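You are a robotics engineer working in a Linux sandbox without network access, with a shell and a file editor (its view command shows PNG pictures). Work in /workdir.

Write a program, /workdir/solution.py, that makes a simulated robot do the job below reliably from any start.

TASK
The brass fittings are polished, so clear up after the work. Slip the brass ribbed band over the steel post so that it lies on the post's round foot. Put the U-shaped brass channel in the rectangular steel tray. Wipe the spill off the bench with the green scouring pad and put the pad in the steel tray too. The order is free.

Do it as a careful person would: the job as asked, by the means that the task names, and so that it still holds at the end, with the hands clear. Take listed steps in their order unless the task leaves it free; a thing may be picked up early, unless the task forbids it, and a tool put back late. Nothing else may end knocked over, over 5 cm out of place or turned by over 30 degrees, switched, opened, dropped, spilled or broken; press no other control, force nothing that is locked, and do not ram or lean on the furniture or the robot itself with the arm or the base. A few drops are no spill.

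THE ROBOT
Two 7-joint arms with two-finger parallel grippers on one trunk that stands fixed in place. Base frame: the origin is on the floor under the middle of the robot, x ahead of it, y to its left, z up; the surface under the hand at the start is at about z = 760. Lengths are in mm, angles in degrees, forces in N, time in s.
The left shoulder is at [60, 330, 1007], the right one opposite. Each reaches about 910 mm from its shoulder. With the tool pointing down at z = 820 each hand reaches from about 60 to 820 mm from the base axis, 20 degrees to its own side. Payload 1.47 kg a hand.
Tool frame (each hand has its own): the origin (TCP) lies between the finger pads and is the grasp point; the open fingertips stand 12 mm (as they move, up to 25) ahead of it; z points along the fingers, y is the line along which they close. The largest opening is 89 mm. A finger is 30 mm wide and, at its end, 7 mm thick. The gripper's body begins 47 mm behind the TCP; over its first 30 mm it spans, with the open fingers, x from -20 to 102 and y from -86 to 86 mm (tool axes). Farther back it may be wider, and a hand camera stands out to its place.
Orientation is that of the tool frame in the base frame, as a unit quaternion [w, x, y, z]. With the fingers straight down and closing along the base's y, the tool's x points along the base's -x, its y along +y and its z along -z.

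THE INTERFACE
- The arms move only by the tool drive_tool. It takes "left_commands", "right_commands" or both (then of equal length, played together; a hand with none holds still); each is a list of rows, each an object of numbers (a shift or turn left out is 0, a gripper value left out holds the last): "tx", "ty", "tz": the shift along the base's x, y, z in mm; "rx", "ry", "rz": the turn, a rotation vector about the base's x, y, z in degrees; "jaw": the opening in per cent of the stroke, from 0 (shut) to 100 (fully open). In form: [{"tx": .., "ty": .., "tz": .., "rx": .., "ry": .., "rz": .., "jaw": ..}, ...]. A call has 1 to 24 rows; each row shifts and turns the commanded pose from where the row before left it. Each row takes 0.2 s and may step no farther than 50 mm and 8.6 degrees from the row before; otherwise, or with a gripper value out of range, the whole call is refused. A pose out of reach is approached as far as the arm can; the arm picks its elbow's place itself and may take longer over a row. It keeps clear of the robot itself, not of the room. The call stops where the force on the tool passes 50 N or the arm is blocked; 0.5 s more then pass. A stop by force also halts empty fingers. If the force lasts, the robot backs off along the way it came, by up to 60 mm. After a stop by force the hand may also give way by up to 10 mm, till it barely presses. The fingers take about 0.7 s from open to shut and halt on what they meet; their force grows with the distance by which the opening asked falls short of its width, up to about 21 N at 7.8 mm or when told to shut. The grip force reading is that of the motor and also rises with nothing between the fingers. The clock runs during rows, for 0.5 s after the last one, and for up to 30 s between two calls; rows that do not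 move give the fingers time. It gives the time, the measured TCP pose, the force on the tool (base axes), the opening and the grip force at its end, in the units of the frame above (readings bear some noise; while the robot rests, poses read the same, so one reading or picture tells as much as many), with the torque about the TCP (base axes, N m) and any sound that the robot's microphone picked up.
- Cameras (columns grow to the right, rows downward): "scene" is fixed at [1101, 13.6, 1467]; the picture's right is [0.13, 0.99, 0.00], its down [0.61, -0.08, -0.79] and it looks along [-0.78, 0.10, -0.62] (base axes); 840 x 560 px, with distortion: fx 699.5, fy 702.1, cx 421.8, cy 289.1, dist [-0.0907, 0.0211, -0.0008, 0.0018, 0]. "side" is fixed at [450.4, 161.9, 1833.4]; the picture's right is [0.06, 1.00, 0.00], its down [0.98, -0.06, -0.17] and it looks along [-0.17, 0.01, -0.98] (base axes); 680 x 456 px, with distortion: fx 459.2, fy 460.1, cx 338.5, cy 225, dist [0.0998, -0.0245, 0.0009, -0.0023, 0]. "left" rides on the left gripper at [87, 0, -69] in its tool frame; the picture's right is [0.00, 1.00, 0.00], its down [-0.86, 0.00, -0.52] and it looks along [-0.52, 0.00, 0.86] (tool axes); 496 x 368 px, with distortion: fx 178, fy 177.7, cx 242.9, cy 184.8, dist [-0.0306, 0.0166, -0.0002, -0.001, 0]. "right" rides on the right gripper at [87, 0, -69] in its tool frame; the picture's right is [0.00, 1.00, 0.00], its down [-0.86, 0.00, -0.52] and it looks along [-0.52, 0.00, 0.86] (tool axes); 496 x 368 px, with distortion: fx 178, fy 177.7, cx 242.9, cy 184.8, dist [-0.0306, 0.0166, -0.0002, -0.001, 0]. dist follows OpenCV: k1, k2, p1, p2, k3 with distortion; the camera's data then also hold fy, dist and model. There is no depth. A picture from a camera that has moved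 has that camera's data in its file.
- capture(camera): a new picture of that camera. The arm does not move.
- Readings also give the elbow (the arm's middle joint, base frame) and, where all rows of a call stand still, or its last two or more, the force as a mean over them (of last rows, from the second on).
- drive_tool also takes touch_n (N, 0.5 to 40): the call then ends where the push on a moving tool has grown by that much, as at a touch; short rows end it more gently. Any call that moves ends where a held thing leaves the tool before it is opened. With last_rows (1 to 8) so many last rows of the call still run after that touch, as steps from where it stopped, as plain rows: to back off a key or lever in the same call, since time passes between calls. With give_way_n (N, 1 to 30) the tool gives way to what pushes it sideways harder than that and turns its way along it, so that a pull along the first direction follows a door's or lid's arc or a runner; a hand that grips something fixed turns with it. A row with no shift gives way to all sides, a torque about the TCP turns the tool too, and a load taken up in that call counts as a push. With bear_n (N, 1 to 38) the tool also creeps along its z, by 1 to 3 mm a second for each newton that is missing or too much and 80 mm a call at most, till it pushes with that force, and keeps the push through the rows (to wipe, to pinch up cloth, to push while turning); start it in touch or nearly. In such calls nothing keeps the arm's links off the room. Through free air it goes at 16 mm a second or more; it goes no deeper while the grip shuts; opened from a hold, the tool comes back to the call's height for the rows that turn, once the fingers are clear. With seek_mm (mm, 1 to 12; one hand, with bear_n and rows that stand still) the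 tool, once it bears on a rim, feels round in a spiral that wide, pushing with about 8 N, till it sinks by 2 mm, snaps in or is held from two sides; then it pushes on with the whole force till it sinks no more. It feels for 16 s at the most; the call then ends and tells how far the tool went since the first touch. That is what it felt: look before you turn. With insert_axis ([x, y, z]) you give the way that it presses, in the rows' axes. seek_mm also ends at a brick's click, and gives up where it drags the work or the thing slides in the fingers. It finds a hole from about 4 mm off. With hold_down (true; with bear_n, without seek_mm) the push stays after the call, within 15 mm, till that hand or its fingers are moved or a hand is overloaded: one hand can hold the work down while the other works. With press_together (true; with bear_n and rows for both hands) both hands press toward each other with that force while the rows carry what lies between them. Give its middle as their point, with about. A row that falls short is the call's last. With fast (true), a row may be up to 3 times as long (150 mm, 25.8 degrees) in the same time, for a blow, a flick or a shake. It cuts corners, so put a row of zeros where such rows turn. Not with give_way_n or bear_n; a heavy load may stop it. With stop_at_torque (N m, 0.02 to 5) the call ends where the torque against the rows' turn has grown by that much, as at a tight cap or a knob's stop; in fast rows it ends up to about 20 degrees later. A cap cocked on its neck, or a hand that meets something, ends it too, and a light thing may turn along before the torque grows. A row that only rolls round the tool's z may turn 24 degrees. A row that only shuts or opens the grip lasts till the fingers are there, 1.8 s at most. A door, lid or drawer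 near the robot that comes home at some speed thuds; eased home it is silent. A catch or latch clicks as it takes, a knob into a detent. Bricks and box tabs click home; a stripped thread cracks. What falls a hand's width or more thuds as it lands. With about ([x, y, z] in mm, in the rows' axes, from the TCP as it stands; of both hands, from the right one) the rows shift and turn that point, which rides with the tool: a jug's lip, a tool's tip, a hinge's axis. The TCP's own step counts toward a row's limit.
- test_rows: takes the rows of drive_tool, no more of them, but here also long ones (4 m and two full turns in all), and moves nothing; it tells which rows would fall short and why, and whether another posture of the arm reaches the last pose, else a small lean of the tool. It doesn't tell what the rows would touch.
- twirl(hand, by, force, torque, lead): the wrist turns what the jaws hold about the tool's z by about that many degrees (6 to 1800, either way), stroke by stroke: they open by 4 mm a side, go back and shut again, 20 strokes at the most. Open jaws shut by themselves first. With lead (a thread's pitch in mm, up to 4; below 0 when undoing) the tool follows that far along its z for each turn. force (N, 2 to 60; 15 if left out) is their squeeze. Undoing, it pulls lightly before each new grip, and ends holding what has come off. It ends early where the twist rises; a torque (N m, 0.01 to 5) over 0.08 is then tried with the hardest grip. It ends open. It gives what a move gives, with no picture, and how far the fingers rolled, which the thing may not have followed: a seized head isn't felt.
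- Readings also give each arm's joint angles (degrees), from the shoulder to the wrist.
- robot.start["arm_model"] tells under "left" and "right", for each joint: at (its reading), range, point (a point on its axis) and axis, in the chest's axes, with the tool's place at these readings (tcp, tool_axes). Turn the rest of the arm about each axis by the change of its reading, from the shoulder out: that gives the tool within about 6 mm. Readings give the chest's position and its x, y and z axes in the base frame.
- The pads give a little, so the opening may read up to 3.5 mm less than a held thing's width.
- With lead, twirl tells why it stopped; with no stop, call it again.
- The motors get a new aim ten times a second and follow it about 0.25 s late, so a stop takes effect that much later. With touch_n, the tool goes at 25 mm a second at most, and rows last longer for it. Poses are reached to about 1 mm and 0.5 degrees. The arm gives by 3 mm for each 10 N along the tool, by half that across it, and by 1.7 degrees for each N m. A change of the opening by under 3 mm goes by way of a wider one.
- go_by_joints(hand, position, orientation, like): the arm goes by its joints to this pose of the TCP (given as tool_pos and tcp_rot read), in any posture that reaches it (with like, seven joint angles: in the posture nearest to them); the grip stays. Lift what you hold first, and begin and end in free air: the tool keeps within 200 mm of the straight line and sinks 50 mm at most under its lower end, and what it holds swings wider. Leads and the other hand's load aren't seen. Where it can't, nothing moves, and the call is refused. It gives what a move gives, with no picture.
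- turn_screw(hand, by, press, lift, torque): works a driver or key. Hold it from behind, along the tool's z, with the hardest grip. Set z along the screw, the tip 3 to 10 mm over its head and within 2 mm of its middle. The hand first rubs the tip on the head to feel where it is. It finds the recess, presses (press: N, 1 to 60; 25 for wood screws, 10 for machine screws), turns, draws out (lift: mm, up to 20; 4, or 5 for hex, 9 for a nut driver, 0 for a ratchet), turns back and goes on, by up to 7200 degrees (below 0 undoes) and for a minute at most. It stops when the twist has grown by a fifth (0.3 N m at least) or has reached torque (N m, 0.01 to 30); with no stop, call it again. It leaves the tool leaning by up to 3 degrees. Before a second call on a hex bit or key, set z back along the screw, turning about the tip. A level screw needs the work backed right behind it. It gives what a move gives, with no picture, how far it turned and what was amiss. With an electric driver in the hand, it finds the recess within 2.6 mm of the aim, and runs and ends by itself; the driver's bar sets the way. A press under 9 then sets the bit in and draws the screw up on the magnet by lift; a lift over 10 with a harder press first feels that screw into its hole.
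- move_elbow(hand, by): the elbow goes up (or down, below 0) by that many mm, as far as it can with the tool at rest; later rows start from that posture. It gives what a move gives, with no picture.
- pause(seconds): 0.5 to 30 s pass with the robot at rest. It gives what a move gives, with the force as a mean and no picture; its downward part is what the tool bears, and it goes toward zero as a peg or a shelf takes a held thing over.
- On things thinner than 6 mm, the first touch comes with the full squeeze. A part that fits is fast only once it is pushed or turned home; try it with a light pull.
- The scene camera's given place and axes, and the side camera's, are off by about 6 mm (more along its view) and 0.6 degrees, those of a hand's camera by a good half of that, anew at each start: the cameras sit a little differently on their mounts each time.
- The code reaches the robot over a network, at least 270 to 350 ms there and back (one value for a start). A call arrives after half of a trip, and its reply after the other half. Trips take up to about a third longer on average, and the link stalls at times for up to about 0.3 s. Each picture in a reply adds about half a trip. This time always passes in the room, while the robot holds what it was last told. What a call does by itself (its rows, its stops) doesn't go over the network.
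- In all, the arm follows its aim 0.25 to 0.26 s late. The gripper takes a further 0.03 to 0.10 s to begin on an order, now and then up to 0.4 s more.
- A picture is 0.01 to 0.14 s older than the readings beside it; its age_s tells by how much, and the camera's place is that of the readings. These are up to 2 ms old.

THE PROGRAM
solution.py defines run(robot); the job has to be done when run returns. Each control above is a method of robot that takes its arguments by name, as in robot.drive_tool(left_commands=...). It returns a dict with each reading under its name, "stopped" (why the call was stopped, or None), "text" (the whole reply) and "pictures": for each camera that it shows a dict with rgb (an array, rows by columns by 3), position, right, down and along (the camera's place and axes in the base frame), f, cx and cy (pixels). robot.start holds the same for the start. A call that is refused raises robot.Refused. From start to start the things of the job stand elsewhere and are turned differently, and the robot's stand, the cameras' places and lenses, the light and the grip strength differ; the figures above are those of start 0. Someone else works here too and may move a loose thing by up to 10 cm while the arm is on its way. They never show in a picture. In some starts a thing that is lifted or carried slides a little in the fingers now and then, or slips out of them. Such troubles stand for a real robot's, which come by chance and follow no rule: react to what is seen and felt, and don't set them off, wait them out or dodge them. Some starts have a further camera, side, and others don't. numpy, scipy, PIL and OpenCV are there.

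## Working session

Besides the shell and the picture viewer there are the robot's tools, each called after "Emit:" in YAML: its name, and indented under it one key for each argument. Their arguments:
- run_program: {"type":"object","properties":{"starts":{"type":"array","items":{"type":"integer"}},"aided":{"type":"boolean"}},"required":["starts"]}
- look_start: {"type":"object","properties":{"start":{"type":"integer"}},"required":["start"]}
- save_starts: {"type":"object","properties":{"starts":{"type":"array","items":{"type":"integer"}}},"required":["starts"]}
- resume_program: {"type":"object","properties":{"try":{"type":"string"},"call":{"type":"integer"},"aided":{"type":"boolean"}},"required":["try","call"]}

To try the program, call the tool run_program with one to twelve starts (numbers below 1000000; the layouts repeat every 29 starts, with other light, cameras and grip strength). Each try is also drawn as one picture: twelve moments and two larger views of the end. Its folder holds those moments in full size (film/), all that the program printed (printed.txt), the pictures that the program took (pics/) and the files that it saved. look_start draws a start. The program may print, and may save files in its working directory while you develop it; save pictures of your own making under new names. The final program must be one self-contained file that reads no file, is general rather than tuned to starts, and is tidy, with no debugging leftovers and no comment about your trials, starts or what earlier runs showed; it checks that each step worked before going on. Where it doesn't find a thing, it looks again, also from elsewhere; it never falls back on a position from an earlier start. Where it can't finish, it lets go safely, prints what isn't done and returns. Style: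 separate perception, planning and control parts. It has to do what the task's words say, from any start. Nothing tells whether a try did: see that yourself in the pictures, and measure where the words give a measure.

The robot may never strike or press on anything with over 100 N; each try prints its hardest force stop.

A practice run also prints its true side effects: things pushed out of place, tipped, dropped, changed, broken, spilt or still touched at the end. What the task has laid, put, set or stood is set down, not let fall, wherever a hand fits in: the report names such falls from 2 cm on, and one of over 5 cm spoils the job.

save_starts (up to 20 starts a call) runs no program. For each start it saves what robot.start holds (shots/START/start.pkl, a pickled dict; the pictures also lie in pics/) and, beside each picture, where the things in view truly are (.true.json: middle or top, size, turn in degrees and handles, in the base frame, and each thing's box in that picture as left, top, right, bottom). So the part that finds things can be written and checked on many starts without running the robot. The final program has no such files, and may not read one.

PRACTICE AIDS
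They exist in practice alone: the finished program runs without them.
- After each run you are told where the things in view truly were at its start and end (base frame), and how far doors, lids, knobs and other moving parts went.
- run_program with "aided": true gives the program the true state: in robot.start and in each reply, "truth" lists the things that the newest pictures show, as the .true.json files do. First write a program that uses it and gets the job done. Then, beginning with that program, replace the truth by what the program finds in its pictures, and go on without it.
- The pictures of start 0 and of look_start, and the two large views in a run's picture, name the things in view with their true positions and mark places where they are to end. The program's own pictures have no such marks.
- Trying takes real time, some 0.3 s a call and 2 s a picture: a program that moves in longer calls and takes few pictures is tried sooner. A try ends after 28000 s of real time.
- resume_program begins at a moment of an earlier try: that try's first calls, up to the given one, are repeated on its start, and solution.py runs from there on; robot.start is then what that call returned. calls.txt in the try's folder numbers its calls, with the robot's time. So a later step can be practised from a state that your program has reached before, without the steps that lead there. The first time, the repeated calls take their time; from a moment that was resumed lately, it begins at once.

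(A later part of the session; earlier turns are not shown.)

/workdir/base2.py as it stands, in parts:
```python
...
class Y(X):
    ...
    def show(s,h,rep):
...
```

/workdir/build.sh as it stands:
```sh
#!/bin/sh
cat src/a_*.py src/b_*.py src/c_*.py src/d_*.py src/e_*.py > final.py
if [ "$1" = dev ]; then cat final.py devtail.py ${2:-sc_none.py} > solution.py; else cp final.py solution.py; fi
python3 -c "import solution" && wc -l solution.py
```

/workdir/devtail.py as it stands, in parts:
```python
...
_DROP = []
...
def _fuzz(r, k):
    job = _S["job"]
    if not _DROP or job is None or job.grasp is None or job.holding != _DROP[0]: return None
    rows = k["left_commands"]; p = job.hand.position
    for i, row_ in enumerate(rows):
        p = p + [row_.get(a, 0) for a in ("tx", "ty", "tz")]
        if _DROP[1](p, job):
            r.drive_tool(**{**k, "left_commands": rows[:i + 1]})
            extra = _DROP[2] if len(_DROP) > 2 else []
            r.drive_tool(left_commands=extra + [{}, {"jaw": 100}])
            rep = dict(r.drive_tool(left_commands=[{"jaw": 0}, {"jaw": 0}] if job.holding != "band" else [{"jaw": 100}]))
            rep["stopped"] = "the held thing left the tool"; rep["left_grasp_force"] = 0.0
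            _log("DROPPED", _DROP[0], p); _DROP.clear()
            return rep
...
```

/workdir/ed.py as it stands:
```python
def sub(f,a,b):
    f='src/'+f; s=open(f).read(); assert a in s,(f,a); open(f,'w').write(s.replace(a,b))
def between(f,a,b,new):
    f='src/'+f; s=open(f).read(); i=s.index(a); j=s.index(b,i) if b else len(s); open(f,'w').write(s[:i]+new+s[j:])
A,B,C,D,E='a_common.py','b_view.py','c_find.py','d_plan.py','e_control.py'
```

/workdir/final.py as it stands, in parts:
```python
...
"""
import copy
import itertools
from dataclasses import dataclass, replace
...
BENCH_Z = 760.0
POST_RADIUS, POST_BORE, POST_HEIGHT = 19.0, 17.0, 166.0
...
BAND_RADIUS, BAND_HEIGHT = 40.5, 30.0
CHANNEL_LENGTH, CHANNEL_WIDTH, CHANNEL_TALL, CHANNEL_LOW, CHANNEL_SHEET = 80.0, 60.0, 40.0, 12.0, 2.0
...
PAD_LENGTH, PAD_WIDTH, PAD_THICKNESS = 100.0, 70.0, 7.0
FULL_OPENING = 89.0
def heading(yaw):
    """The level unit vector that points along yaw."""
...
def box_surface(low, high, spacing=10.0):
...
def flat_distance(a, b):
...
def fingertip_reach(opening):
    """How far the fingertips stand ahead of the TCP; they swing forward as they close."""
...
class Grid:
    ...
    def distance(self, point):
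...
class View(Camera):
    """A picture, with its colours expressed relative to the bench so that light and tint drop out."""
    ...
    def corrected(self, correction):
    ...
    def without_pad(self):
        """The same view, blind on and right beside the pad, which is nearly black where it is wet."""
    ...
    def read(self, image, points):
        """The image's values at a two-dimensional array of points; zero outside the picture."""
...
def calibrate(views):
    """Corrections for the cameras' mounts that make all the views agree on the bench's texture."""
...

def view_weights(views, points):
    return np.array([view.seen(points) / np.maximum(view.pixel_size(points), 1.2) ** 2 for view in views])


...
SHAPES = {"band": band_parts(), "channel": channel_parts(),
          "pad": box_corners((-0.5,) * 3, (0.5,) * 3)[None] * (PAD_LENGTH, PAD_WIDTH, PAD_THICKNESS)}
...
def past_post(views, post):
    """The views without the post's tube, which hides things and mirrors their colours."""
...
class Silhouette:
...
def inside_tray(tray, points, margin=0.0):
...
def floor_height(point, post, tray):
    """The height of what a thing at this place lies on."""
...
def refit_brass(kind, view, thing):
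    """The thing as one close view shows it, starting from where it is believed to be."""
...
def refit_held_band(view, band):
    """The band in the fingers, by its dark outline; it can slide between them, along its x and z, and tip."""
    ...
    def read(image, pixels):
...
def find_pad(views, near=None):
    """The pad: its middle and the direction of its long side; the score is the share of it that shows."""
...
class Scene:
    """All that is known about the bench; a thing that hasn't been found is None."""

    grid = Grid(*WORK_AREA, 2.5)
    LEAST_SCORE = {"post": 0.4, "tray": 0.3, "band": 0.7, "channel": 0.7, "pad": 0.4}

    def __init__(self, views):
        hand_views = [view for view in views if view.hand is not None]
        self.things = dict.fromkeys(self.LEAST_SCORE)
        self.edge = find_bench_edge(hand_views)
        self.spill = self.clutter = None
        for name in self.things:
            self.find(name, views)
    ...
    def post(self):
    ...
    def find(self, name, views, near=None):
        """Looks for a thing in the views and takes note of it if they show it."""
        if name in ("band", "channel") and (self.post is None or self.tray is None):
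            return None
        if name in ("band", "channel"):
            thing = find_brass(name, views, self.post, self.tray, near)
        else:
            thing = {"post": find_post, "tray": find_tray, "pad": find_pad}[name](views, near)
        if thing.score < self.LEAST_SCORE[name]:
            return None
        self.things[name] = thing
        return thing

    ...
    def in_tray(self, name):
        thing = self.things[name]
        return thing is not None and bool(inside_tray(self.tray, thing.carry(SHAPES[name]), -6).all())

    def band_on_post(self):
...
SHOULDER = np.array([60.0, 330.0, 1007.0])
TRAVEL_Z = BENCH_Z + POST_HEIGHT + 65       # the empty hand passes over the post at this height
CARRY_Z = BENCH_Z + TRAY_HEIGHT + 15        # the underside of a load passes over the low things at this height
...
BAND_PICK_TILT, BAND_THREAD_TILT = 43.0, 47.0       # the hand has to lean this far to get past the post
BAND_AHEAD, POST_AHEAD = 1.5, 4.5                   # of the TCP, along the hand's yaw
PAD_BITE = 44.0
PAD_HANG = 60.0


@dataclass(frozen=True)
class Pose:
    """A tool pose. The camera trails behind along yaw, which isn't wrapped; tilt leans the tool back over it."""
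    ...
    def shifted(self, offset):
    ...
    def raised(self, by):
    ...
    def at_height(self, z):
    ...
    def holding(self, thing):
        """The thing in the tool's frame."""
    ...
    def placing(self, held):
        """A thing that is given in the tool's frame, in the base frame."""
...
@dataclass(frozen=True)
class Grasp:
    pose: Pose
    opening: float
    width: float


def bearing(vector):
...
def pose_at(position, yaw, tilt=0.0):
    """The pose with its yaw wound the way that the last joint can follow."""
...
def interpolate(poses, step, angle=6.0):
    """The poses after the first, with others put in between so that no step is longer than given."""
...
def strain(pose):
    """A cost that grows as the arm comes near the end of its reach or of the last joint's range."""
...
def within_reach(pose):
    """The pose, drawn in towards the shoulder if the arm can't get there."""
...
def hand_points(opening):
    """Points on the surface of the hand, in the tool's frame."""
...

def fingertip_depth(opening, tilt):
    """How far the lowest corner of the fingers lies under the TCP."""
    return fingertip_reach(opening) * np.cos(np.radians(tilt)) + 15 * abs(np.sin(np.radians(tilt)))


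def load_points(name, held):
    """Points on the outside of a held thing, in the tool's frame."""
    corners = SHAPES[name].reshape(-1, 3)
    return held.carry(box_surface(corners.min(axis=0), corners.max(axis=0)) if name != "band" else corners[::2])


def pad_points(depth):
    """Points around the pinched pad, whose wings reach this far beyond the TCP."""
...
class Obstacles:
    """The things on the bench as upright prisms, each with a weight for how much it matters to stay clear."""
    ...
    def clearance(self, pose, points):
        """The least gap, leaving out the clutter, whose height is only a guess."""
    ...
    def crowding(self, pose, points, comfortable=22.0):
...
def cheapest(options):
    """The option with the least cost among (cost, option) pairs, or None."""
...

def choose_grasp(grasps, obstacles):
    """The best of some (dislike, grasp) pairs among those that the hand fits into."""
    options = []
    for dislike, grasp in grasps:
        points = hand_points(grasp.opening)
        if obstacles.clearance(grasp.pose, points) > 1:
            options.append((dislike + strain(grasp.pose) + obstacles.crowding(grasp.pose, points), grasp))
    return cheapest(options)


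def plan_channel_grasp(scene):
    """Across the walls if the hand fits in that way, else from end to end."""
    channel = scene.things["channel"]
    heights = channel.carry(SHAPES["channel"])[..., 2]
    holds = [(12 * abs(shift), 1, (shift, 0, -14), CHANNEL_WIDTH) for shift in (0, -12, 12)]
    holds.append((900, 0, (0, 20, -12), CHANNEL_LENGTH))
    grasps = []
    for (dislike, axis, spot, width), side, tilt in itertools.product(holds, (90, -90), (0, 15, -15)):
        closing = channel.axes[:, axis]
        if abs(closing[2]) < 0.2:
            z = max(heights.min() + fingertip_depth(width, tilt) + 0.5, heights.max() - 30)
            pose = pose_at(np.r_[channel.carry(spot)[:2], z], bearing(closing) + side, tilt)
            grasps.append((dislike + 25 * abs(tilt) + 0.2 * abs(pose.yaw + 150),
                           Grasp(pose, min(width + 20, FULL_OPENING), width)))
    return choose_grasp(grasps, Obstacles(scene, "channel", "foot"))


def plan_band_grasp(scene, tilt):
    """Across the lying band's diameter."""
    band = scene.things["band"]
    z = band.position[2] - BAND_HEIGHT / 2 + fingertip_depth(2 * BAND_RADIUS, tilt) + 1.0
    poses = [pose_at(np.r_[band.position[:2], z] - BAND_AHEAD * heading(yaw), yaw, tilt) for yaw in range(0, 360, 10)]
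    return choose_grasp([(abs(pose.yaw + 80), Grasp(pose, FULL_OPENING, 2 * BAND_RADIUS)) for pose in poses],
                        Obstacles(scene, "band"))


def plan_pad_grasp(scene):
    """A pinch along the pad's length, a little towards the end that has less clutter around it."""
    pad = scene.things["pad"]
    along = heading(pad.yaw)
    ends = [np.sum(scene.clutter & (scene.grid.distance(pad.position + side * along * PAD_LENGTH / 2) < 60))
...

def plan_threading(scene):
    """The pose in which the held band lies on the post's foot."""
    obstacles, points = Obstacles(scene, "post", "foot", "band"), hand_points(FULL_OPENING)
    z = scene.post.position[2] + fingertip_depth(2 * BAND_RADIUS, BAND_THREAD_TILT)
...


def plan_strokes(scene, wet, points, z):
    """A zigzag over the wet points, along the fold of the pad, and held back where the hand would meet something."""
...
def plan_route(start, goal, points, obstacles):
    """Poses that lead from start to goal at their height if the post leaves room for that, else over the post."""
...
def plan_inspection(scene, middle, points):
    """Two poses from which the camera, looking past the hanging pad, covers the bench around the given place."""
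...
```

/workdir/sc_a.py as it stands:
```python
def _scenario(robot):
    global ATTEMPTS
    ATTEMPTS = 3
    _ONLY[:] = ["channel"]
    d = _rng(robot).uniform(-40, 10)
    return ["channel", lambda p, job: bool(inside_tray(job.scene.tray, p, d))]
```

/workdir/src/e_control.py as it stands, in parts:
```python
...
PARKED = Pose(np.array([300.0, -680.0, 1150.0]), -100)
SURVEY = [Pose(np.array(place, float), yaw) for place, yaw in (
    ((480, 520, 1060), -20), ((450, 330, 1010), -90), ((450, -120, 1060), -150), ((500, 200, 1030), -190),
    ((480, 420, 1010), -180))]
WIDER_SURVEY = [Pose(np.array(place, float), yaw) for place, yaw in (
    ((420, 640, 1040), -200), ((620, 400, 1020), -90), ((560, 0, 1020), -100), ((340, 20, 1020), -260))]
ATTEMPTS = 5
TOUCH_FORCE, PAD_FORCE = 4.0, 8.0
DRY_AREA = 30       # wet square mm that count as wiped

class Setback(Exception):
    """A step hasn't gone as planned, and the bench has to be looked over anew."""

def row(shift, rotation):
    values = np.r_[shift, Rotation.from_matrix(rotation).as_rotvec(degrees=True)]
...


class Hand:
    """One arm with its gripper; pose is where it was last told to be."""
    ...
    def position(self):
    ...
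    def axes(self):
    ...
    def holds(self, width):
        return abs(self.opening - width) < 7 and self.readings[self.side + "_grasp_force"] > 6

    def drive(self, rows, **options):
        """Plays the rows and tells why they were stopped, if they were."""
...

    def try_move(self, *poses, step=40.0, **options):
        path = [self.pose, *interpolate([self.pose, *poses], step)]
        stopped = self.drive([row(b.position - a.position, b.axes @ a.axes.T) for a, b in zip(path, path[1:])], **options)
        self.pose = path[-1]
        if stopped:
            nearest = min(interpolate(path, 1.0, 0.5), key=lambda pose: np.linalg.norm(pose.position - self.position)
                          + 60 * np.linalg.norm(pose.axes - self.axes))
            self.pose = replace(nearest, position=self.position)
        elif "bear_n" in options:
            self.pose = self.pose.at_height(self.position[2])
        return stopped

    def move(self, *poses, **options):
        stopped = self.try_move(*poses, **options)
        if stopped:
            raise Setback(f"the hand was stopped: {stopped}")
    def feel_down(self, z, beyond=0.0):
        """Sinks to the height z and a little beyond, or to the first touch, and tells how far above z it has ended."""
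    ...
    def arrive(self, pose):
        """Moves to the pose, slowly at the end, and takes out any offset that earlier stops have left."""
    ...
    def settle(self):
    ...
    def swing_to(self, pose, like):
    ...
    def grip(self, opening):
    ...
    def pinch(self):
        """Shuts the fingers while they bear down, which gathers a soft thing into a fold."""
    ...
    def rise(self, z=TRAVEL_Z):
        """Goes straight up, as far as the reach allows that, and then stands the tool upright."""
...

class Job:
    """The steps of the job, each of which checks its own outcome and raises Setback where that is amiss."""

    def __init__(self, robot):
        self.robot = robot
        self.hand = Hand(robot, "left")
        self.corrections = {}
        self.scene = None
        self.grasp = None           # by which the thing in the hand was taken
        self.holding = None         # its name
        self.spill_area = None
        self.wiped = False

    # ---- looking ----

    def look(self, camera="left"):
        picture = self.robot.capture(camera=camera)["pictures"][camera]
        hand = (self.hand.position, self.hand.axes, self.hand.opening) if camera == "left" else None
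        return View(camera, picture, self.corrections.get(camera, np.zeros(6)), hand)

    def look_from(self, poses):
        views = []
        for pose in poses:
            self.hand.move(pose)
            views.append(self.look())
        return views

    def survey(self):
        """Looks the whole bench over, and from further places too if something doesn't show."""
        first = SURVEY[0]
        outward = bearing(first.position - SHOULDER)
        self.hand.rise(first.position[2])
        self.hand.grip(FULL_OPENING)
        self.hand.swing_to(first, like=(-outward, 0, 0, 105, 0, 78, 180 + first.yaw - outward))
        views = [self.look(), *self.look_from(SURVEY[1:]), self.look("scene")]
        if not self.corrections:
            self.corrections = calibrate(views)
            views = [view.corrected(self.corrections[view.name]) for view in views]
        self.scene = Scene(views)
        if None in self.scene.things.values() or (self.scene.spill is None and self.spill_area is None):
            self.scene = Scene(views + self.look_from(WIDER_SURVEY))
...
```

```bash
cd /workdir && cp -r src src_v1 && python3 - <<'EOF'
from ed import *
sub(A,'import copy\n','import contextlib\nimport copy\n')
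# perception
sub(C,'"tray": 0.3,','"tray": 0.36,')
sub(C,'''        if thing.score < self.LEAST_SCORE[name]:''','''        if thing.score < self.LEAST_SCORE[name] or thing.position[0] < self.edge - 10:''')
sub(C,'''        thing = self.things[name]
        return thing is not None and bool(inside_tray(self.tray, thing.carry(SHAPES[name]), -6).all())
''','''        """A channel that shows right at the wall may be leaning on it; a creased pad is smaller than its shape."""
        thing, margin = self.things[name], 6 if name == "channel" else -6
        return thing is not None and bool(inside_tray(self.tray, thing.carry(SHAPES[name]), margin).all())
''')
sub(C,'''def view_weights(''','''def has_moved(name, before, after):
    """Whether two sightings of a thing differ by more than the pictures' errors."""
    turned = (after.yaw - before.yaw + 90) % 180 - 90 if name in ("channel", "tray") else 0
    return flat_distance(before.position, after.position) > 8 or abs(turned) > 6


def view_weights(''')
# planning
sub(D,'''PAD_HANG = 60.0
''','''PAD_HANG = 60.0
MOST_STRAIN = 600.0
''')
sub(D,'''class Grasp:
    pose: Pose''','''class Grasp:
    name: str
    pose: Pose''')
between(D,'def fingertip_depth','def load_points','''def depth_under(points, tilt):
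    """How far the lowest of these points of the tool's frame lies under the TCP."""
    return -Pose(np.zeros(3), 0.0, tilt).carry(points)[:, 2].min()


def fingertip_depth(opening, tilt):
    return depth_under([(side, 0, fingertip_reach(opening)) for side in (-15, 15)], tilt)


''')
between(D,'def choose_grasp','def plan_threading','''def choose_grasp(grasps, obstacles):
    """The best of some (dislike, grasp) pairs that the hand fits into, with nothing else between the fingers."""
    options = []
    for dislike, grasp in grasps:
        points, half, tip = hand_points(grasp.opening), grasp.opening / 2, fingertip_reach(grasp.width)
        enclosed = box_surface((-15, -half, tip - 30), (15, half, tip), 4)
        if strain(grasp.pose) < MOST_STRAIN and obstacles.clearance(grasp.pose, np.r_[points, enclosed]) > 1:
            options.append((dislike + strain(grasp.pose) + obstacles.crowding(grasp.pose, points), grasp))
    return cheapest(options)


def plan_channel_grasp(scene):
    """Across the walls if the hand fits in that way, else from end to end."""
    channel = scene.things["channel"]
    heights = channel.carry(SHAPES["channel"])[..., 2]
    holds = [(12 * abs(shift), 1, (shift, 0, -14), CHANNEL_WIDTH) for shift in (0, -12, 12)]
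    holds.append((900, 0, (0, 20, -12), CHANNEL_LENGTH))
    grasps = []
    for (dislike, axis, spot, width), side, tilt in itertools.product(holds, (90, -90), (0, 15, -15)):
        closing = channel.axes[:, axis]
        if abs(closing[2]) < 0.2:
            z = max(heights.min() + fingertip_depth(width, tilt) + 0.5, heights.max() - 30)
            pose = pose_at(np.r_[channel.carry(spot)[:2], z], bearing(closing) + side, tilt)
            grasps.append((dislike + 25 * abs(tilt) + 0.2 * abs(pose.yaw + 150),
                           Grasp("channel", pose, min(width + 20, FULL_OPENING), width)))
    return choose_grasp(grasps, Obstacles(scene, "channel", "foot"))


def plan_band_grasp(scene):
    """Across the band's diameter, with the tool at the slant to it that threading needs."""
    band = scene.things["band"]
    if band.axes[2, 2] > 0.5:
        z = band.position[2] - BAND_HEIGHT / 2 + fingertip_depth(2 * BAND_RADIUS, BAND_PICK_TILT) + 1.0
        poses = [pose_at(np.r_[band.position[:2], z] - BAND_AHEAD * heading(yaw), yaw, BAND_PICK_TILT)
                 for yaw in range(0, 360, 10)]
    else:
        poses = [pose_at(band.position + 7 * heading(yaw), yaw, BAND_PICK_TILT - 90)
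                 for yaw in (bearing(band.axes[:, 2]), bearing(-band.axes[:, 2]))]
    return choose_grasp([(abs(pose.yaw + 80), Grasp("band", pose, FULL_OPENING, 2 * BAND_RADIUS)) for pose in poses],
                        Obstacles(scene, "band", "foot"))


def plan_pad_grasp(scene):
    """A pinch, if possible upright and along the pad's length, a little towards the end with less clutter around it."""
    pad = scene.things["pad"]
    along = heading(pad.yaw)
    ends = [np.sum(scene.clutter & (scene.grid.distance(pad.position + side * along * PAD_LENGTH / 2) < 60))
            for side in (1, -1)]
    spot = pad.position + 12 * along * (1 if ends[0] < ends[1] else -1)
    top = floor_height(spot, scene.post, scene.tray) + PAD_THICKNESS
    grasps = []
    for side, tilt in itertools.product((90, -90, 0, 180), (0.0, 20.0, -20.0)):
        pose = pose_at(np.r_[spot[:2], top + fingertip_depth(PAD_BITE, tilt)], pad.yaw + side, tilt)
        grasps.append((abs(pose.yaw + 90) + 50 * abs(tilt) + (1000 if side % 180 == 0 else 0),
                       Grasp("pad", pose, PAD_BITE, 1.5 * PAD_THICKNESS)))
    return choose_grasp(grasps, Obstacles(scene, "pad", "foot"))


def plan_drag(scene, name):
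    """The first and last pose for the shut fingers to draw a thing to a freer place, or None."""
    thing, obstacles, points = scene.things[name], Obstacles(scene, name), hand_points(0)
    body = np.array([45 * heading(yaw) + (0, 0, fingertip_reach(0)) for yaw in range(0, 360, 15)])
    options = []
    for way, twist, lead in itertools.product(range(0, 360, 15), range(0, 360, 90), (0, 12, 24)):
        spot = thing.position + lead * heading(way)
        start = pose_at(np.r_[spot[:2], floor_height(spot, scene.post, scene.tray) + fingertip_reach(0)], way + twist)
        path = [start.shifted(distance * heading(way)) for distance in np.linspace(0, 60, 5)]
        if all(strain(pose) < MOST_STRAIN and obstacles.clearance(pose, points) > 3 for pose in path):
            cost = sum(obstacles.crowding(pose, np.r_[points, body], 35) for pose in path[2:]) + 10 * lead
            cost += 5 * max(scene.edge + 70 - path[-1].position[0], 0) ** 2 + strain(path[-1])
            options.append((cost + 0.2 * abs(start.yaw + 150), (start, path[-1])))
    return cheapest(options)


def plan_tray_place(scene, grasp, load, tilt):
    """Where to set a load down in the tray, or None; the first of the two goes to the near end and leaves room."""
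    tray, obstacles = scene.tray, Obstacles(scene, grasp.name)
    points = np.concatenate([hand_points(grasp.opening), load])
    first = not scene.in_tray("pad" if grasp.name == "channel" else "channel")
    near_end = np.sign(tray.axes[:, 0] @ (SHOULDER - tray.position))
    options = []
    for along, across, quarter, lean in itertools.product(range(-80, 81, 10), range(-40, 41, 10), range(4), (0, 10, 20)):
        pose = pose_at(tray.carry((along, across, depth_under(load, tilt - lean))), tray.yaw + 90 * quarter, tilt - lean)
        if max(strain(pose), strain(pose.raised(75))) < MOST_STRAIN:
            dislike = strain(pose) + 0.3 * abs(pose.yaw + 170) + 0.5 * abs(across) + 20 * lean
            dislike += 3 * (80 - along * near_end) if first else 0
            options.append((dislike + obstacles.crowding(pose, points, 24), pose))
    return cheapest(options)


''')
# control
sub(E,'''def row(shift''','''class Awkward(Setback):
    """A thing can't be taken the way it lies."""


def row(shift''')
sub(E,'''DRY_AREA = 30 ''','''HEAVIEST = 3.3      # none of the things to be carried weighs that many N
DRY_AREA = 30 ''')
sub(E,'TOUCH_FORCE, PAD_FORCE = 4.0, 8.0','TOUCH_FORCE, DRAG_FORCE, PAD_FORCE = 4.0, 3.0, 8.0')
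sub(E,'''        return abs(self.opening - width) < 7 and self.readings[self.side + "_grasp_force"] > 6
''','''        return max(width - 7, 1.5) < self.opening < width + 7 and self.readings[self.side + "_grasp_force"] > 6

    def weigh(self):
        self.drive([{}] * 4)
        return -self.readings[self.side + "_wrist_force"][2]
''')
between(E,'    def try_move(','    def move(','''    def try_move(self, *poses, step=40.0, **options):
        """Moves through the poses and tells why it didn't get to the last one, if it didn't."""
        path = [self.pose, *interpolate([self.pose, *poses], step)]
        rows = [row(b.position - a.position, b.axes @ a.axes.T) for a, b in zip(path, path[1:])]
        stopped = self.drive(rows, **options)
        self.pose = path[-1].at_height(self.position[2]) if "bear_n" in options else path[-1]
        if not stopped and np.linalg.norm(self.position - self.pose.position) > 15:
            stopped = "it fell short"
        if stopped:
            nearest = min(interpolate(path, 1.0, 0.5), key=lambda pose: np.linalg.norm(pose.position - self.position)
                          + 60 * np.linalg.norm(pose.axes - self.axes))
            self.pose = replace(nearest, position=self.position)
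        return stopped

''')
between(E,'class Job:',None,'''class Job:
    """The steps of the job, each of which checks its own outcome and raises Setback where that is amiss."""

    def __init__(self, robot):
        self.robot = robot
        self.hand = Hand(robot, "left")
        self.corrections = {}
        self.scene = None
        self.grasp = None           # by which the thing in the hand was taken
        self.dragged = set()
        self.spill_area = None
        self.wiped = False

    # ---- looking ----

    def look(self, camera="left"):
        picture = self.robot.capture(camera=camera)["pictures"][camera]
        hand = (self.hand.position, self.hand.axes, self.hand.opening) if camera == "left" else None
        return View(camera, picture, self.corrections.get(camera, np.zeros(6)), hand)

    def look_from(self, poses):
        views = []
        for pose in poses:
            self.hand.move(pose)
            views.append(self.look())
        return views

    def survey(self):
        """Looks the whole bench over, and from further places too if something doesn't show."""
        first = SURVEY[0]
        outward = bearing(first.position - SHOULDER)
        self.hand.rise(first.position[2])
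        self.hand.grip(FULL_OPENING)
        self.hand.swing_to(first, like=(-outward, 0, 0, 105, 0, 78, 180 + first.yaw - outward))
        views = [self.look(), *self.look_from(SURVEY[1:]), self.look("scene")]
        if not self.corrections:
            self.corrections = calibrate(views)
            views = [view.corrected(self.corrections[view.name]) for view in views]
        self.scene = Scene(views)
        if None in self.scene.things.values() or (self.scene.spill is None and self.spill_area is None):
            self.scene = Scene(views + self.look_from(WIDER_SURVEY))
        if self.scene.spill is not None:
            self.wiped = False
            known = [] if self.spill_area is None else [self.spill_area]
            self.spill_area = np.concatenate(known + [self.scene.spill])

    def recheck(self, name, views):
        """Whether the views show the post or the tray somewhere else than it was; the scene then follows them."""
        before = self.scene.things[name]
        after = self.scene.find(name, views, before.position)
        if after is not None and has_moved(name, before, after):
            return True
        self.scene.things[name] = before
        return False

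    def look_at(self, name):
        """Finds a thing anew from right above it."""
        place = self.scene.things[name].position
        self.hand.rise()
        self.hand.move(within_reach(pose_at(np.r_[place[:2], TRAVEL_Z], bearing(place - SHOULDER) - 90)))
        views = [self.look()]
        if self.scene.find(name, views, place) is None:
            raise Setback(f"the {name} is no longer where it was")
        self.recheck("post", views + [self.look("scene")])
        return self.scene.things[name]

    # ---- taking and carrying ----

    def hover_over(self, pose, opening):
        hover = pose.at_height(max(CARRY_Z + 28, pose.position[2] + 50))
        self.hand.grip(opening)
        self.hand.move(within_reach(hover.at_height(TRAVEL_Z)))
        self.hand.arrive(hover)

    def reach_for(self, name, plan):
        """Brings the open hand over a thing and gives the grasp, once a close look has borne the plan out."""
        thing = self.look_at(name)
        grasp = plan(self.scene)
        if grasp is None:
            raise Awkward(f"the hand has no room at the {name}")
        self.hover_over(grasp.pose, grasp.opening)
        if name not in self.dragged:
            view = past_post([self.look()], self.scene.post)[0]
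            seen = find_pad([view], thing.position) if name == "pad" else refit_brass(name, view, thing)
            if seen.score < self.scene.LEAST_SCORE[name] - 0.1 or has_moved(name, thing, seen):
                raise Awkward(f"from close by the {name} doesn't lie as it seemed to")
        return grasp

    def draw_clear(self, name):
        """Draws a thing away from what crowds or props it, unless it has just been moved anyway."""
        before = self.scene.things[name]
        if has_moved(name, before, self.look_at(name)):
            return
        way = plan_drag(self.scene, name)
        self.dragged.add(name)
        if way is not None:
            start, end = way
            self.hover_over(start.raised(20), 0)
            self.hand.feel_down(start.position[2] + 2)
            self.hand.move(end.at_height(self.hand.pose.position[2]), step=3.0, bear_n=DRAG_FORCE)

    def take(self, name, plan):
        """Takes a brass thing, lifts it to the carrying height and gives its place in the tool's frame."""
        grasp = self.reach_for(name, plan)
        if self.hand.feel_down(grasp.pose.position[2]) > 4:
            raise Awkward(f"the fingers met something above the {name}")
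        self.hand.grip(0)
        self.grasp, thing = grasp, self.scene.things[name]
        if not self.hand.holds(grasp.width):
            raise Awkward(f"the fingers didn't close on the {name} as they should")
        held = self.hand.pose.holding(thing)
        self.lift(self.hand.pose.raised(CARRY_Z - thing.carry(SHAPES[name])[..., 2].min()))
        return held

    def lift(self, pose):
        self.carry(pose, step=12.0)
        if self.hand.weigh() > HEAVIEST:
            raise Awkward(f"more than the {self.grasp.name} has come up")

    def carry(self, *poses, step=25.0, **options):
        stopped = self.hand.try_move(*poses, step=step, **options)
        self.check_hold()
        if stopped:
            raise Setback(f"the hand was stopped: {stopped}")

    def check_hold(self):
        if not self.hand.holds(self.grasp.width):
            raise Setback(f"the {self.grasp.name} has slipped from the fingers")

    def carry_to(self, goal, load):
        points = np.concatenate([hand_points(self.hand.opening), load])
        self.carry(*plan_route(self.hand.pose, goal, points, Obstacles(self.scene, self.grasp.name, "clutter")))

    def let_go(self):
        self.hand.grip(self.grasp.opening)
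        self.grasp = None

    def put_in_tray(self, carried, laid):
        """Carries the load to the tray and sets it down; its points in the air and on the floor may differ."""
        name, tilt = self.grasp.name, self.hand.pose.tilt
        for _ in range(3):
            place = plan_tray_place(self.scene, self.grasp, laid, tilt)
            if place is None:
                raise Setback("the tray is out of reach")
            self.carry_to(place.at_height(CARRY_Z + depth_under(carried, place.tilt)), carried)
            if not self.recheck("tray", [self.look(), self.look("scene")]):
                break
        above_floor = self.hand.feel_down(place.position[2], 12)
        self.check_hold()
        if above_floor > 22:
            raise Setback(f"the {name} met something above the tray's floor")
        self.let_go()
        self.hand.move(self.hand.pose.raised(30), step=8.0)
        self.hand.rise()
        if self.scene.find(name, [self.look()], place.position) is None or not self.scene.in_tray(name):
            raise Setback(f"the {name} doesn't show in the tray")

    def recover(self):
        """Frees the hand. A load goes back to where it was taken if it is still held well, else straight down."""
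        failures = contextlib.suppress(Setback, self.robot.Refused)
        if self.grasp is not None:
            origin = self.grasp.pose
            with failures:
                if self.hand.holds(self.grasp.width) and flat_distance(origin.position, self.hand.position) > 10:
                    height = TRAVEL_Z + 15 if self.grasp.name == "band" else CARRY_Z + PAD_HANG
                    self.carry(within_reach(self.hand.pose.at_height(height)), step=12.0)
                    self.carry_to(origin.at_height(height), pad_points(PAD_HANG - 15))
            with failures:
                if self.hand.opening > 1:
                    self.hand.feel_down(origin.position[2], 12)
            self.let_go()
        with failures:
            self.hand.rise()

    # ---- the steps ----

    def stow_channel(self):
        load = load_points("channel", self.take("channel", plan_channel_grasp))
        self.put_in_tray(load, load)

    def thread_band(self):
        held = self.take("band", plan_band_grasp)
        held = replace(held, axes=Pose(np.zeros(3), 0.0, BAND_PICK_TILT).axes.T)
        height, over_post = CARRY_Z + depth_under(load_points("band", held), BAND_THREAD_TILT), BENCH_Z + POST_HEIGHT + 42
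        for _ in range(3):
            seat = plan_threading(self.scene)
            before_post = seat.shifted(-130 * heading(seat.yaw))
            self.carry_to(before_post.at_height(height), load_points("band", held))
            self.carry(before_post.at_height(over_post))
            height = over_post
            if not self.recheck("post", [self.look(), self.look("scene")]):
                break
        self.lower_band(held, seat, over_post)
        self.let_go()
        self.hand.move(self.hand.pose.shifted(np.array([0, 0, 12]) - 12 * heading(seat.yaw)), step=5.0)
        self.hand.rise()
        self.hand.move(replace(before_post.at_height(TRAVEL_Z), tilt=0.0))
        if self.scene.find("band", [self.look()], self.scene.post.position) is None or not self.scene.band_on_post():
            raise Setback("the band doesn't show on the post's foot")

    def lower_band(self, held, seat, over_post):
        """Centres the band over the post, by how it is seen to sit in the fingers, and lowers it onto the foot."""
        for _ in range(3):
            self.carry(seat.at_height(over_post), step=12.0)
            self.hand.settle()
            band = refit_held_band(self.look(), self.hand.pose.placing(held))
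            ahead = (band.position - self.hand.pose.position) @ heading(seat.yaw)
            if band.score < 0.25 or band.axes[2, 2] < np.cos(np.radians(14)) or not -5 < ahead < 14:
                raise Setback("the band has slid too far in the fingers")
            self.carry(self.hand.pose.shifted((POST_AHEAD - max(ahead + 3, 2)) * heading(seat.yaw)), step=5.0)
            above_foot = self.hand.feel_down(seat.position[2], 10)
            self.check_hold()
            if above_foot < 14:
                return
            self.carry(self.hand.pose.at_height(over_post), step=6.0)
        raise Setback("the band doesn't go down the post")

    def take_pad(self):
        grasp = self.reach_for("pad", plan_pad_grasp)
        if not -10 < self.hand.feel_down(grasp.pose.position[2], 12) < 20:
            raise Awkward("the fingers didn't come to rest on the pad")
        self.hand.pinch()
        self.grasp = replace(grasp, width=float(np.clip(self.hand.opening, 7, 20)))
        self.lift(self.hand.pose.at_height(CARRY_Z + PAD_HANG))
        self.hand.settle()

    def wet_spots(self):
        """Looks at the place of the spill from close by, past the hanging pad."""
        middle = np.r_[self.spill_area.mean(axis=0)[:2], CARRY_Z + PAD_HANG + 30]
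        load, views = pad_points(PAD_HANG), []
        for pose in plan_inspection(self.scene, middle, np.r_[hand_points(self.hand.opening), load]):
            self.carry_to(pose, load)
            views.append(self.look().without_pad())
        wet, seen = self.scene.wet_spots(views, self.spill_area)
        if seen < 0.8:
            raise Setback("the place of the spill can't be seen")
        return wet

    def wipe(self):
        z = BENCH_Z + fingertip_reach(self.hand.opening) + PAD_THICKNESS
        points = np.concatenate([hand_points(self.hand.opening), pad_points(30)])
        wet = self.wet_spots()
        for _ in range(4):
            if len(wet) < DRY_AREA:
                break
            strokes = plan_strokes(self.scene, wet, points, z)
            self.carry_to(strokes[0].at_height(CARRY_Z + PAD_HANG), pad_points(PAD_HANG))
            if self.hand.feel_down(z, 10) > 20:
                raise Setback("the pad met something above the spill")
            for end in strokes[1:]:
                self.carry(end.at_height(self.hand.pose.position[2]), step=10.0, bear_n=PAD_FORCE)
            self.carry(self.hand.pose.at_height(CARRY_Z + PAD_HANG), step=10.0)
            self.hand.settle()
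            wet = self.wet_spots()
        self.wiped = len(wet) < DRY_AREA

    def wipe_and_stow_pad(self):
        self.take_pad()
        if not self.wiped and self.spill_area is not None:
            self.wipe()
        self.put_in_tray(pad_points(PAD_HANG), pad_points(fingertip_reach(self.hand.opening) + PAD_THICKNESS))

    # ---- the whole ----

    def undone(self):
        """What the last survey has shown to be left to do, by the thing that it concerns."""
        scene = self.scene
        if scene is None or scene.post is None or scene.tray is None:
            return {"post": "the post and the tray haven't both been found, so the job isn't known to be done"}
        parts = (("channel", scene.in_tray("channel"), "the channel isn't in the tray"),
                 ("band", scene.band_on_post(), "the band isn't on the post"),
                 ("pad", scene.in_tray("pad"), "the pad isn't in the tray"),
                 ("spill", self.wiped, "the spill isn't known to be wiped up"))
        return {name: text for name, done, text in parts if not done}

    def attempt(self, name):
        step = {"channel": self.stow_channel, "band": self.thread_band, "pad": self.wipe_and_stow_pad}[name]
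        try:
            step()
        except Awkward:
            self.recover()
            self.draw_clear(name)
            raise

    def work(self):
        """Surveys the bench and does what is left, until a survey shows nothing more that can be done."""
        attempts = dict.fromkeys(("channel", "band", "pad"), 0)
        for _ in range(len(attempts) * ATTEMPTS + 2):
            try:
                self.survey()
                needed = set(self.undone())
                if "spill" in needed and self.spill_area is not None:
                    needed.add("pad")
                possible = [name for name in attempts
                            if name in needed and self.scene.things[name] is not None and attempts[name] < ATTEMPTS]
                if not possible:
                    return
                for name in possible:
                    attempts[name] += 1
                    self.attempt(name)
            except (Setback, self.robot.Refused) as setback:
                print(f"Setback: {setback}")
                self.recover()


def run(robot):
    right = Hand(robot, "right")
    right.swing_to(PARKED, like=right.joints)
    job = Job(robot)
    job.work()
    print("\\n".join(f"Not done: {text}." for text in job.undone().values()) or "The job is done.")
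''')
s=open('devtail.py').read()
s=s.replace('job.holding != _DROP[0]','job.grasp.name != _DROP[0]')
s=s.replace('''[{"jaw": 0}, {"jaw": 0}] if job.holding != "band" else [{"jaw": 100}]''','''[{"jaw": 0}, {"jaw": 0}]''')
open('devtail.py','w').write(s)
EOF
./build.sh dev sc_a.py; cat t5.py | head -40
```

```text
1600 solution.py
from pdev import *
for s in STARTS:
    V=calibrated(s);S=[V[k] for k in V if k[-2]=='s']
    f=f'viz/scene{s}.pkl'
    t=time.time();sc=Scene(S);print(s,'scene',round(time.time()-t,1),{k:(v.position,round(v.score,2)) for k,v in sc.things.items()})
    t=time.time();g=plan_channel_grasp(sc);print('  chan',g,time.time()-t)
    held=g.pose.holding(sc.things['channel']);load=load_points('channel',held);pts=np.r_[hand_points(80),load]
    t=time.time();p=plan_tray_place(sc,'channel',pts,785,[0],False);print('  place',p,(p.position-sc.tray.position)@sc.tray.axes,Obstacles(sc,'channel').gaps(p,pts),time.time()-t)
    t=time.time();r=plan_route(g.pose.at_height(836),p.at_height(836),pts,Obstacles(sc,'channel','clutter'));print('  route',[(np.round(q.position),round(q.yaw)) for q in r],time.time()-t)
    sc.things['channel']=p.placing(held)
    g=plan_band_grasp(sc,43);print('  band',g,Obstacles(sc,'band').gaps(g.pose,hand_points(89)),strain(g.pose))
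    th=plan_threading(sc);print('  thread',th)
    sc.things['band']=Thing(sc.post.position+(0,0,14.5),np.eye(3),1)
    print('  pad',plan_pad_grasp(sc))
    pts=np.r_[hand_points(10),pad_points(30)]
    t=time.time();st=plan_strokes(sc,sc.spill,pts,792);print('  strokes',st[0].yaw,[np.round(q.position[:2]-sc.spill.mean(0)[:2]) for q in st],time.time()-t)
    print('  insp',plan_inspection(sc,np.r_[sc.spill.mean(0)[:2],875],pts))
    p=plan_tray_place(sc,'pad',np.r_[hand_points(44),pad_points(32)],796,[0,-10,-20],True);print('  padplace',p,(p.position-sc.tray.position)@sc.tray.axes,Obstacles(sc,'pad').gaps(p,pts),strain(p))
```

Emit:
run_program:
  starts: [14,15,18,29,30,31]
  aided: true

```text
start 14: the program ran to its end; ended at 258 s after 100 calls; force stops 0; side effects: none; picture: runs/012_start14/film.png
truly, at the start (base frame, mm): brass ribbed band middle [556.0, 479.0, 775.0], turned 85.0 degrees; ring post top [550.0, 90.0, 766.0], turned -90.0 degrees; brass channel middle [530.0, 208.0, 780.0], turned -49.0 degrees; steel tray middle [472.0, -130.0, 780.0], turned 163.0 degrees; scouring pad middle [670.0, 419.0, 765.0]; steel tray top [472.0, -130.0, 764.0], turned 73.0 degrees; ring post middle [550.0, 90.0, 843.0], turned -90.0 degrees; rusty plate middle [696.0, 68.0, 761.0], turned -90.0 degrees; scrap plate middle [696.0, 158.0, 761.0], turned -90.0 degrees; cement flake middle [795.0, 20.0, 762.0], turned 29.0 degrees; angle iron middle [699.0, 241.0, 777.0], turned 171.0 degrees; polish tin middle [700.0, -290.0, 774.0], turned -90.0 degrees
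truly, at the end (base frame, mm): brass ribbed band middle [556.0, 479.0, 775.0], turned 85.0 degrees; ring post top [550.0, 90.0, 766.0], turned -90.0 degrees; brass channel middle [406.0, -54.0, 800.0], turned -17.0 degrees; steel tray middle [472.0, -130.0, 780.0], turned 163.0 degrees; scouring pad middle [670.0, 419.0, 765.0]; steel tray top [472.0, -130.0, 764.0], turned 73.0 degrees; stone chip middle [709.0, 458.0, 765.0], turned -161.0 degrees; stone chip middle [698.0, 315.0, 767.0], turned -33.0 degrees; stone chip middle [718.0, 332.0, 764.0], turned -17.0 degrees; stone chip middle [710.0, 280.0, 768.0], turned -59.0 degrees; stone chip middle [751.0, 358.0, 763.0], turned -40.0 degrees; angle iron middle [699.0, 241.0, 777.0], turned 171.0 degrees; stone chip middle [765.0, 415.0, 762.0], turned -72.0 degrees; stone chip middle [745.0, 309.0, 763.0], turned 16.0 degrees; stone chip middle [767.0, 329.0, 763.0], turned -1.0 degrees; stone chip middle [749.0, 277.0, 765.0], turned -80.0 degrees
Setback: the channel has slipped from the fingers
Setback: the hand has no room at the channel
Setback: the hand has no room at the channel
Not done: the channel isn't in the tray.

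start 15: the program ran to its end; ended at 316 s after 117 calls; force stops 0; side effects: none; picture: runs/012_start15/film.png
truly, at the start (base frame, mm): brass ribbed band middle [305.0, 287.0, 775.0], turned 88.0 degrees; ring post top [500.0, 90.0, 766.0], turned -90.0 degrees; brass channel middle [407.0, 489.0, 780.0], turned 32.0 degrees; steel tray middle [413.0, -159.0, 780.0], turned 100.0 degrees; scouring pad middle [620.0, 419.0, 765.0]; steel tray top [413.0, -159.0, 764.0], turned 10.0 degrees; stone chip middle [648.0, 315.0, 767.0], turned -33.0 degrees; ring post middle [500.0, 90.0, 843.0], turned -90.0 degrees; stone chip middle [668.0, 332.0, 764.0], turned -17.0 degrees; stone chip middle [659.0, 458.0, 765.0], turned -161.0 degrees; stone chip middle [660.0, 280.0, 768.0], turned -59.0 degrees; angle iron middle [649.0, 241.0, 777.0], turned 171.0 degrees; stone chip middle [701.0, 358.0, 763.0], turned -40.0 degrees; stone chip middle [695.0, 309.0, 763.0], turned 16.0 degrees; stone chip middle [717.0, 329.0, 763.0], turned -1.0 degrees; stone chip middle [699.0, 277.0, 765.0], turned -80.0 degrees
truly, at the end (base frame, mm): brass ribbed band middle [305.0, 287.0, 775.0], turned 88.0 degrees; ring post top [500.0, 90.0, 766.0], turned -90.0 degrees; brass channel middle [409.0, -133.0, 784.0], turned -80.0 degrees; steel tray middle [414.0, -162.0, 780.0], turned 100.0 degrees; scouring pad middle [620.0, 419.0, 765.0]; steel tray top [414.0, -162.0, 764.0], turned 10.0 degrees; stone chip middle [659.0, 458.0, 765.0], turned -161.0 degrees; stone chip middle [648.0, 315.0, 767.0], turned -33.0 degrees; stone chip middle [668.0, 332.0, 764.0], turned -17.0 degrees; stone chip middle [660.0, 280.0, 768.0], turned -59.0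 degrees; stone chip middle [701.0, 358.0, 763.0], turned -40.0 degrees; stone chip middle [695.0, 309.0, 763.0], turned 16.0 degrees; angle iron middle [649.0, 241.0, 777.0], turned 171.0 degrees; stone chip middle [717.0, 329.0, 763.0], turned -1.0 degrees; stone chip middle [699.0, 277.0, 765.0], turned -80.0 degrees; stone chip middle [617.0, 667.0, 763.0], turned 69.0 degrees
Setback: the channel has slipped from the fingers
Setback: from close by the channel doesn't lie as it seemed to
The job is done.

start 18: the program ran to its end; ended at 307 s after 114 calls; force stops 0; side effects: none; picture: runs/012_start18/film.png
truly, at the start (base frame, mm): brass ribbed band middle [440.0, 405.0, 775.0], turned 159.0 degrees; ring post top [550.0, 90.0, 766.0], turned -90.0 degrees; brass channel middle [550.0, 387.0, 780.0], turned 11.0 degrees; steel tray middle [477.0, -156.0, 780.0], turned 66.0 degrees; scouring pad middle [670.0, 419.0, 765.0]; steel tray top [477.0, -156.0, 764.0], turned -24.0 degrees; ring post middle [550.0, 90.0, 843.0], turned -90.0 degrees; rusty plate middle [696.0, 68.0, 761.0], turned -90.0 degrees; polish tin middle [700.0, -290.0, 774.0], turned -90.0 degrees; stone chip middle [698.0, 315.0, 767.0], turned -33.0 degrees; scrap plate middle [696.0, 158.0, 761.0], turned -90.0 degrees; cement flake middle [795.0, 20.0, 762.0], turned 29.0 degrees; angle iron middle [699.0, 241.0, 777.0], turned 171.0 degrees; stone chip middle [710.0, 280.0, 768.0], turned -59.0 degrees
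truly, at the end (base frame, mm): brass ribbed band middle [440.0, 405.0, 775.0], turned 159.0 degrees; ring post top [550.0, 90.0, 766.0], turned -90.0 degrees; brass channel middle [504.0, -93.0, 794.0], turned 156.0 degrees; steel tray middle [477.0, -156.0, 780.0], turned 66.0 degrees; scouring pad middle [670.0, 419.0, 765.0]; steel tray top [477.0, -156.0, 764.0], turned -24.0 degrees; stone chip middle [709.0, 458.0, 765.0], turned -161.0 degrees; stone chip middle [698.0, 315.0, 767.0], turned -33.0 degrees; stone chip middle [718.0, 332.0, 764.0], turned -17.0 degrees; stone chip middle [710.0, 280.0, 768.0], turned -59.0 degrees; stone chip middle [751.0, 358.0, 763.0], turned -40.0 degrees; angle iron middle [699.0, 241.0, 777.0], turned 171.0 degrees; stone chip middle [765.0, 415.0, 762.0], turned -72.0 degrees; stone chip middle [745.0, 309.0, 763.0], turned 16.0 degrees; stone chip middle [767.0, 329.0, 763.0], turned -1.0 degrees; stone chip middle [749.0, 277.0, 765.0], turned -80.0 degrees
Setback: the channel has slipped from the fingers
Setback: from close by the channel doesn't lie as it seemed to
The job is done.

start 29: the program ran to its end; ended at 346 s after 120 calls; force stops 0; side effects: none; picture: runs/012_start29/film.png
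truly, at the start (base frame, mm): brass ribbed band middle [399.0, 459.0, 775.0], turned 39.0 degrees; ring post top [500.0, 40.0, 766.0], turned -90.0 degrees; brass channel middle [393.0, 247.0, 780.0], turned 4.0 degrees; steel tray middle [397.0, -144.0, 780.0], turned 14.0 degrees; scouring pad middle [619.0, 369.0, 765.0]; steel tray top [397.0, -144.0, 764.0], turned -76.0 degrees; ring post middle [500.0, 40.0, 843.0], turned -90.0 degrees; rusty plate middle [646.0, 18.0, 761.0], turned -90.0 degrees; scrap plate middle [646.0, 108.0, 761.0], turned -90.0 degrees; angle iron middle [649.0, 191.0, 777.0], turned 171.0 degrees; cement flake middle [776.0, 50.0, 762.0], turned 13.0 degrees; cement flake middle [770.0, 75.0, 761.0], turned 40.0 degrees; stone chip middle [660.0, 230.0, 768.0], turned -59.0 degrees; stone chip middle [648.0, 266.0, 767.0], turned -33.0 degrees; cement flake middle [743.0, 150.0, 762.0], turned -1.0 degrees; cement flake middle [798.0, -4.0, 762.0], turned 48.0 degrees
truly, at the end (base frame, mm): brass ribbed band middle [399.0, 459.0, 775.0], turned 39.0 degrees; ring post top [500.0, 40.0, 766.0], turned -90.0 degrees; brass channel middle [350.0, 3.0, 790.0], turned 15.0 degrees; steel tray middle [397.0, -144.0, 780.0], turned 14.0 degrees; scouring pad middle [619.0, 369.0, 765.0]; stone chip middle [659.0, 409.0, 765.0], turned -161.0 degrees; stone chip middle [648.0, 266.0, 767.0], turned -33.0 degrees; stone chip middle [668.0, 282.0, 764.0], turned -17.0 degrees; stone chip middle [617.0, 617.0, 763.0], turned 69.0 degrees; stone chip middle [660.0, 230.0, 768.0], turned -59.0 degrees; stone chip middle [640.0, 628.0, 764.0], turned -32.0 degrees; sheet offcut middle [602.0, 652.0, 761.0], turned -90.0 degrees; stone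 chip middle [717.0, 279.0, 763.0], turned -1.0 degrees; angle iron middle [649.0, 191.0, 777.0], turned 171.0 degrees; stone chip middle [699.0, 227.0, 765.0], turned -80.0 degrees; stone chip middle [641.0, 673.0, 766.0], turned -1.0 degrees
Setback: the channel has slipped from the fingers
Setback: the hand has no room at the channel
Setback: the fingers didn't close on the channel as they should
Not done: the channel isn't in the tray.

start 30: the program ran to its end; ended at 109 s after 47 calls; force stops 0; side effects: none; picture: runs/012_start30/film.png
truly, at the start (base frame, mm): brass ribbed band middle [406.0, 499.0, 775.0], turned 8.0 degrees; ring post top [600.0, 40.0, 766.0], turned -90.0 degrees; brass channel middle [416.0, 335.0, 780.0], turned 59.0 degrees; steel tray middle [508.0, -196.0, 780.0], turned -178.0 degrees; scouring pad middle [719.0, 369.0, 765.0]; steel tray top [508.0, -196.0, 764.0], turned 93.0 degrees; ring post middle [600.0, 40.0, 843.0], turned -90.0 degrees; rusty plate middle [746.0, 18.0, 761.0], turned -90.0 degrees; scrap plate middle [746.0, 108.0, 761.0], turned -90.0 degrees; angle iron middle [749.0, 191.0, 777.0], turned 171.0 degrees
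truly, at the end (base frame, mm): brass ribbed band middle [406.0, 499.0, 775.0], turned 8.0 degrees; ring post top [600.0, 40.0, 766.0], turned -90.0 degrees; brass channel middle [442.0, -148.0, 784.0], turned 4.0 degrees; steel tray middle [508.0, -196.0, 780.0], turned -178.0 degrees; scouring pad middle [719.0, 369.0, 765.0]; steel tray top [508.0, -196.0, 764.0], turned 92.0 degrees; stone chip middle [759.0, 409.0, 765.0], turned -161.0 degrees; stone chip middle [717.0, 617.0, 763.0], turned 69.0 degrees; stone chip middle [748.0, 266.0, 767.0], turned -33.0 degrees; sheet offcut middle [702.0, 652.0, 761.0], turned -90.0 degrees; stone chip middle [768.0, 282.0, 764.0], turned -17.0 degrees; stone chip middle [740.0, 628.0, 764.0], turned -32.0 degrees; stone chip middle [760.0, 230.0, 768.0], turned -59.0 degrees; stone chip middle [815.0, 365.0, 762.0], turned -72.0 degrees; stone chip middle [801.0, 308.0, 763.0], turned -40.0 degrees; angle iron middle [749.0, 191.0, 777.0], turned 171.0 degrees
Setback: the channel has slipped from the fingers
The job is done.

start 31: the program ran to its end; ended at 270 s after 106 calls; force stops 0; side effects: none; picture: runs/012_start31/film.png
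truly, at the start (base frame, mm): brass ribbed band middle [557.0, 228.0, 775.0], turned 66.0 degrees; ring post top [550.0, 90.0, 766.0], turned -90.0 degrees; brass channel middle [417.0, 319.0, 780.0], turned 89.0 degrees; steel tray middle [469.0, -164.0, 780.0], turned 146.0 degrees; scouring pad middle [670.0, 419.0, 765.0]; steel tray top [469.0, -164.0, 764.0], turned 56.0 degrees; ring post middle [550.0, 90.0, 843.0], turned -90.0 degrees; stone chip middle [698.0, 315.0, 767.0], turned -33.0 degrees; angle iron middle [699.0, 241.0, 777.0], turned 171.0 degrees; stone chip middle [710.0, 280.0, 768.0], turned -59.0 degrees; stone chip middle [718.0, 332.0, 764.0], turned -17.0 degrees; stone chip middle [708.0, 394.0, 763.0], turned -125.0 degrees; scrap plate middle [696.0, 158.0, 761.0], turned -90.0 degrees; rusty plate middle [696.0, 68.0, 761.0], turned -90.0 degrees; stone chip middle [745.0, 309.0, 763.0], turned 16.0 degrees; stone chip middle [709.0, 458.0, 765.0], turned -161.0 degrees
truly, at the end (base frame, mm): brass ribbed band middle [557.0, 228.0, 775.0], turned 66.0 degrees; ring post top [550.0, 90.0, 766.0], turned -90.0 degrees; brass channel middle [410.0, 42.0, 790.0], turned -3.0 degrees; steel tray middle [469.0, -164.0, 780.0], turned 146.0 degrees; scouring pad middle [670.0, 419.0, 765.0]; steel tray top [469.0, -164.0, 764.0], turned 56.0 degrees; stone chip middle [708.0, 394.0, 763.0], turned -125.0 degrees; stone chip middle [709.0, 458.0, 765.0], turned -161.0 degrees; stone chip middle [698.0, 315.0, 767.0], turned -33.0 degrees; stone chip middle [718.0, 332.0, 764.0], turned -17.0 degrees; stone chip middle [710.0, 280.0, 768.0], turned -59.0 degrees; stone chip middle [751.0, 358.0, 763.0], turned -40.0 degrees; angle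 iron middle [699.0, 241.0, 777.0], turned 171.0 degrees; stone chip middle [765.0, 415.0, 762.0], turned -72.0 degrees; stone chip middle [745.0, 309.0, 763.0], turned 16.0 degrees; stone chip middle [767.0, 329.0, 763.0], turned -1.0 degrees
Setback: the channel has slipped from the fingers
Setback: the hand has no room at the channel
Setback: the fingers didn't close on the channel as they should
Not done: the channel isn't in the tray.
```

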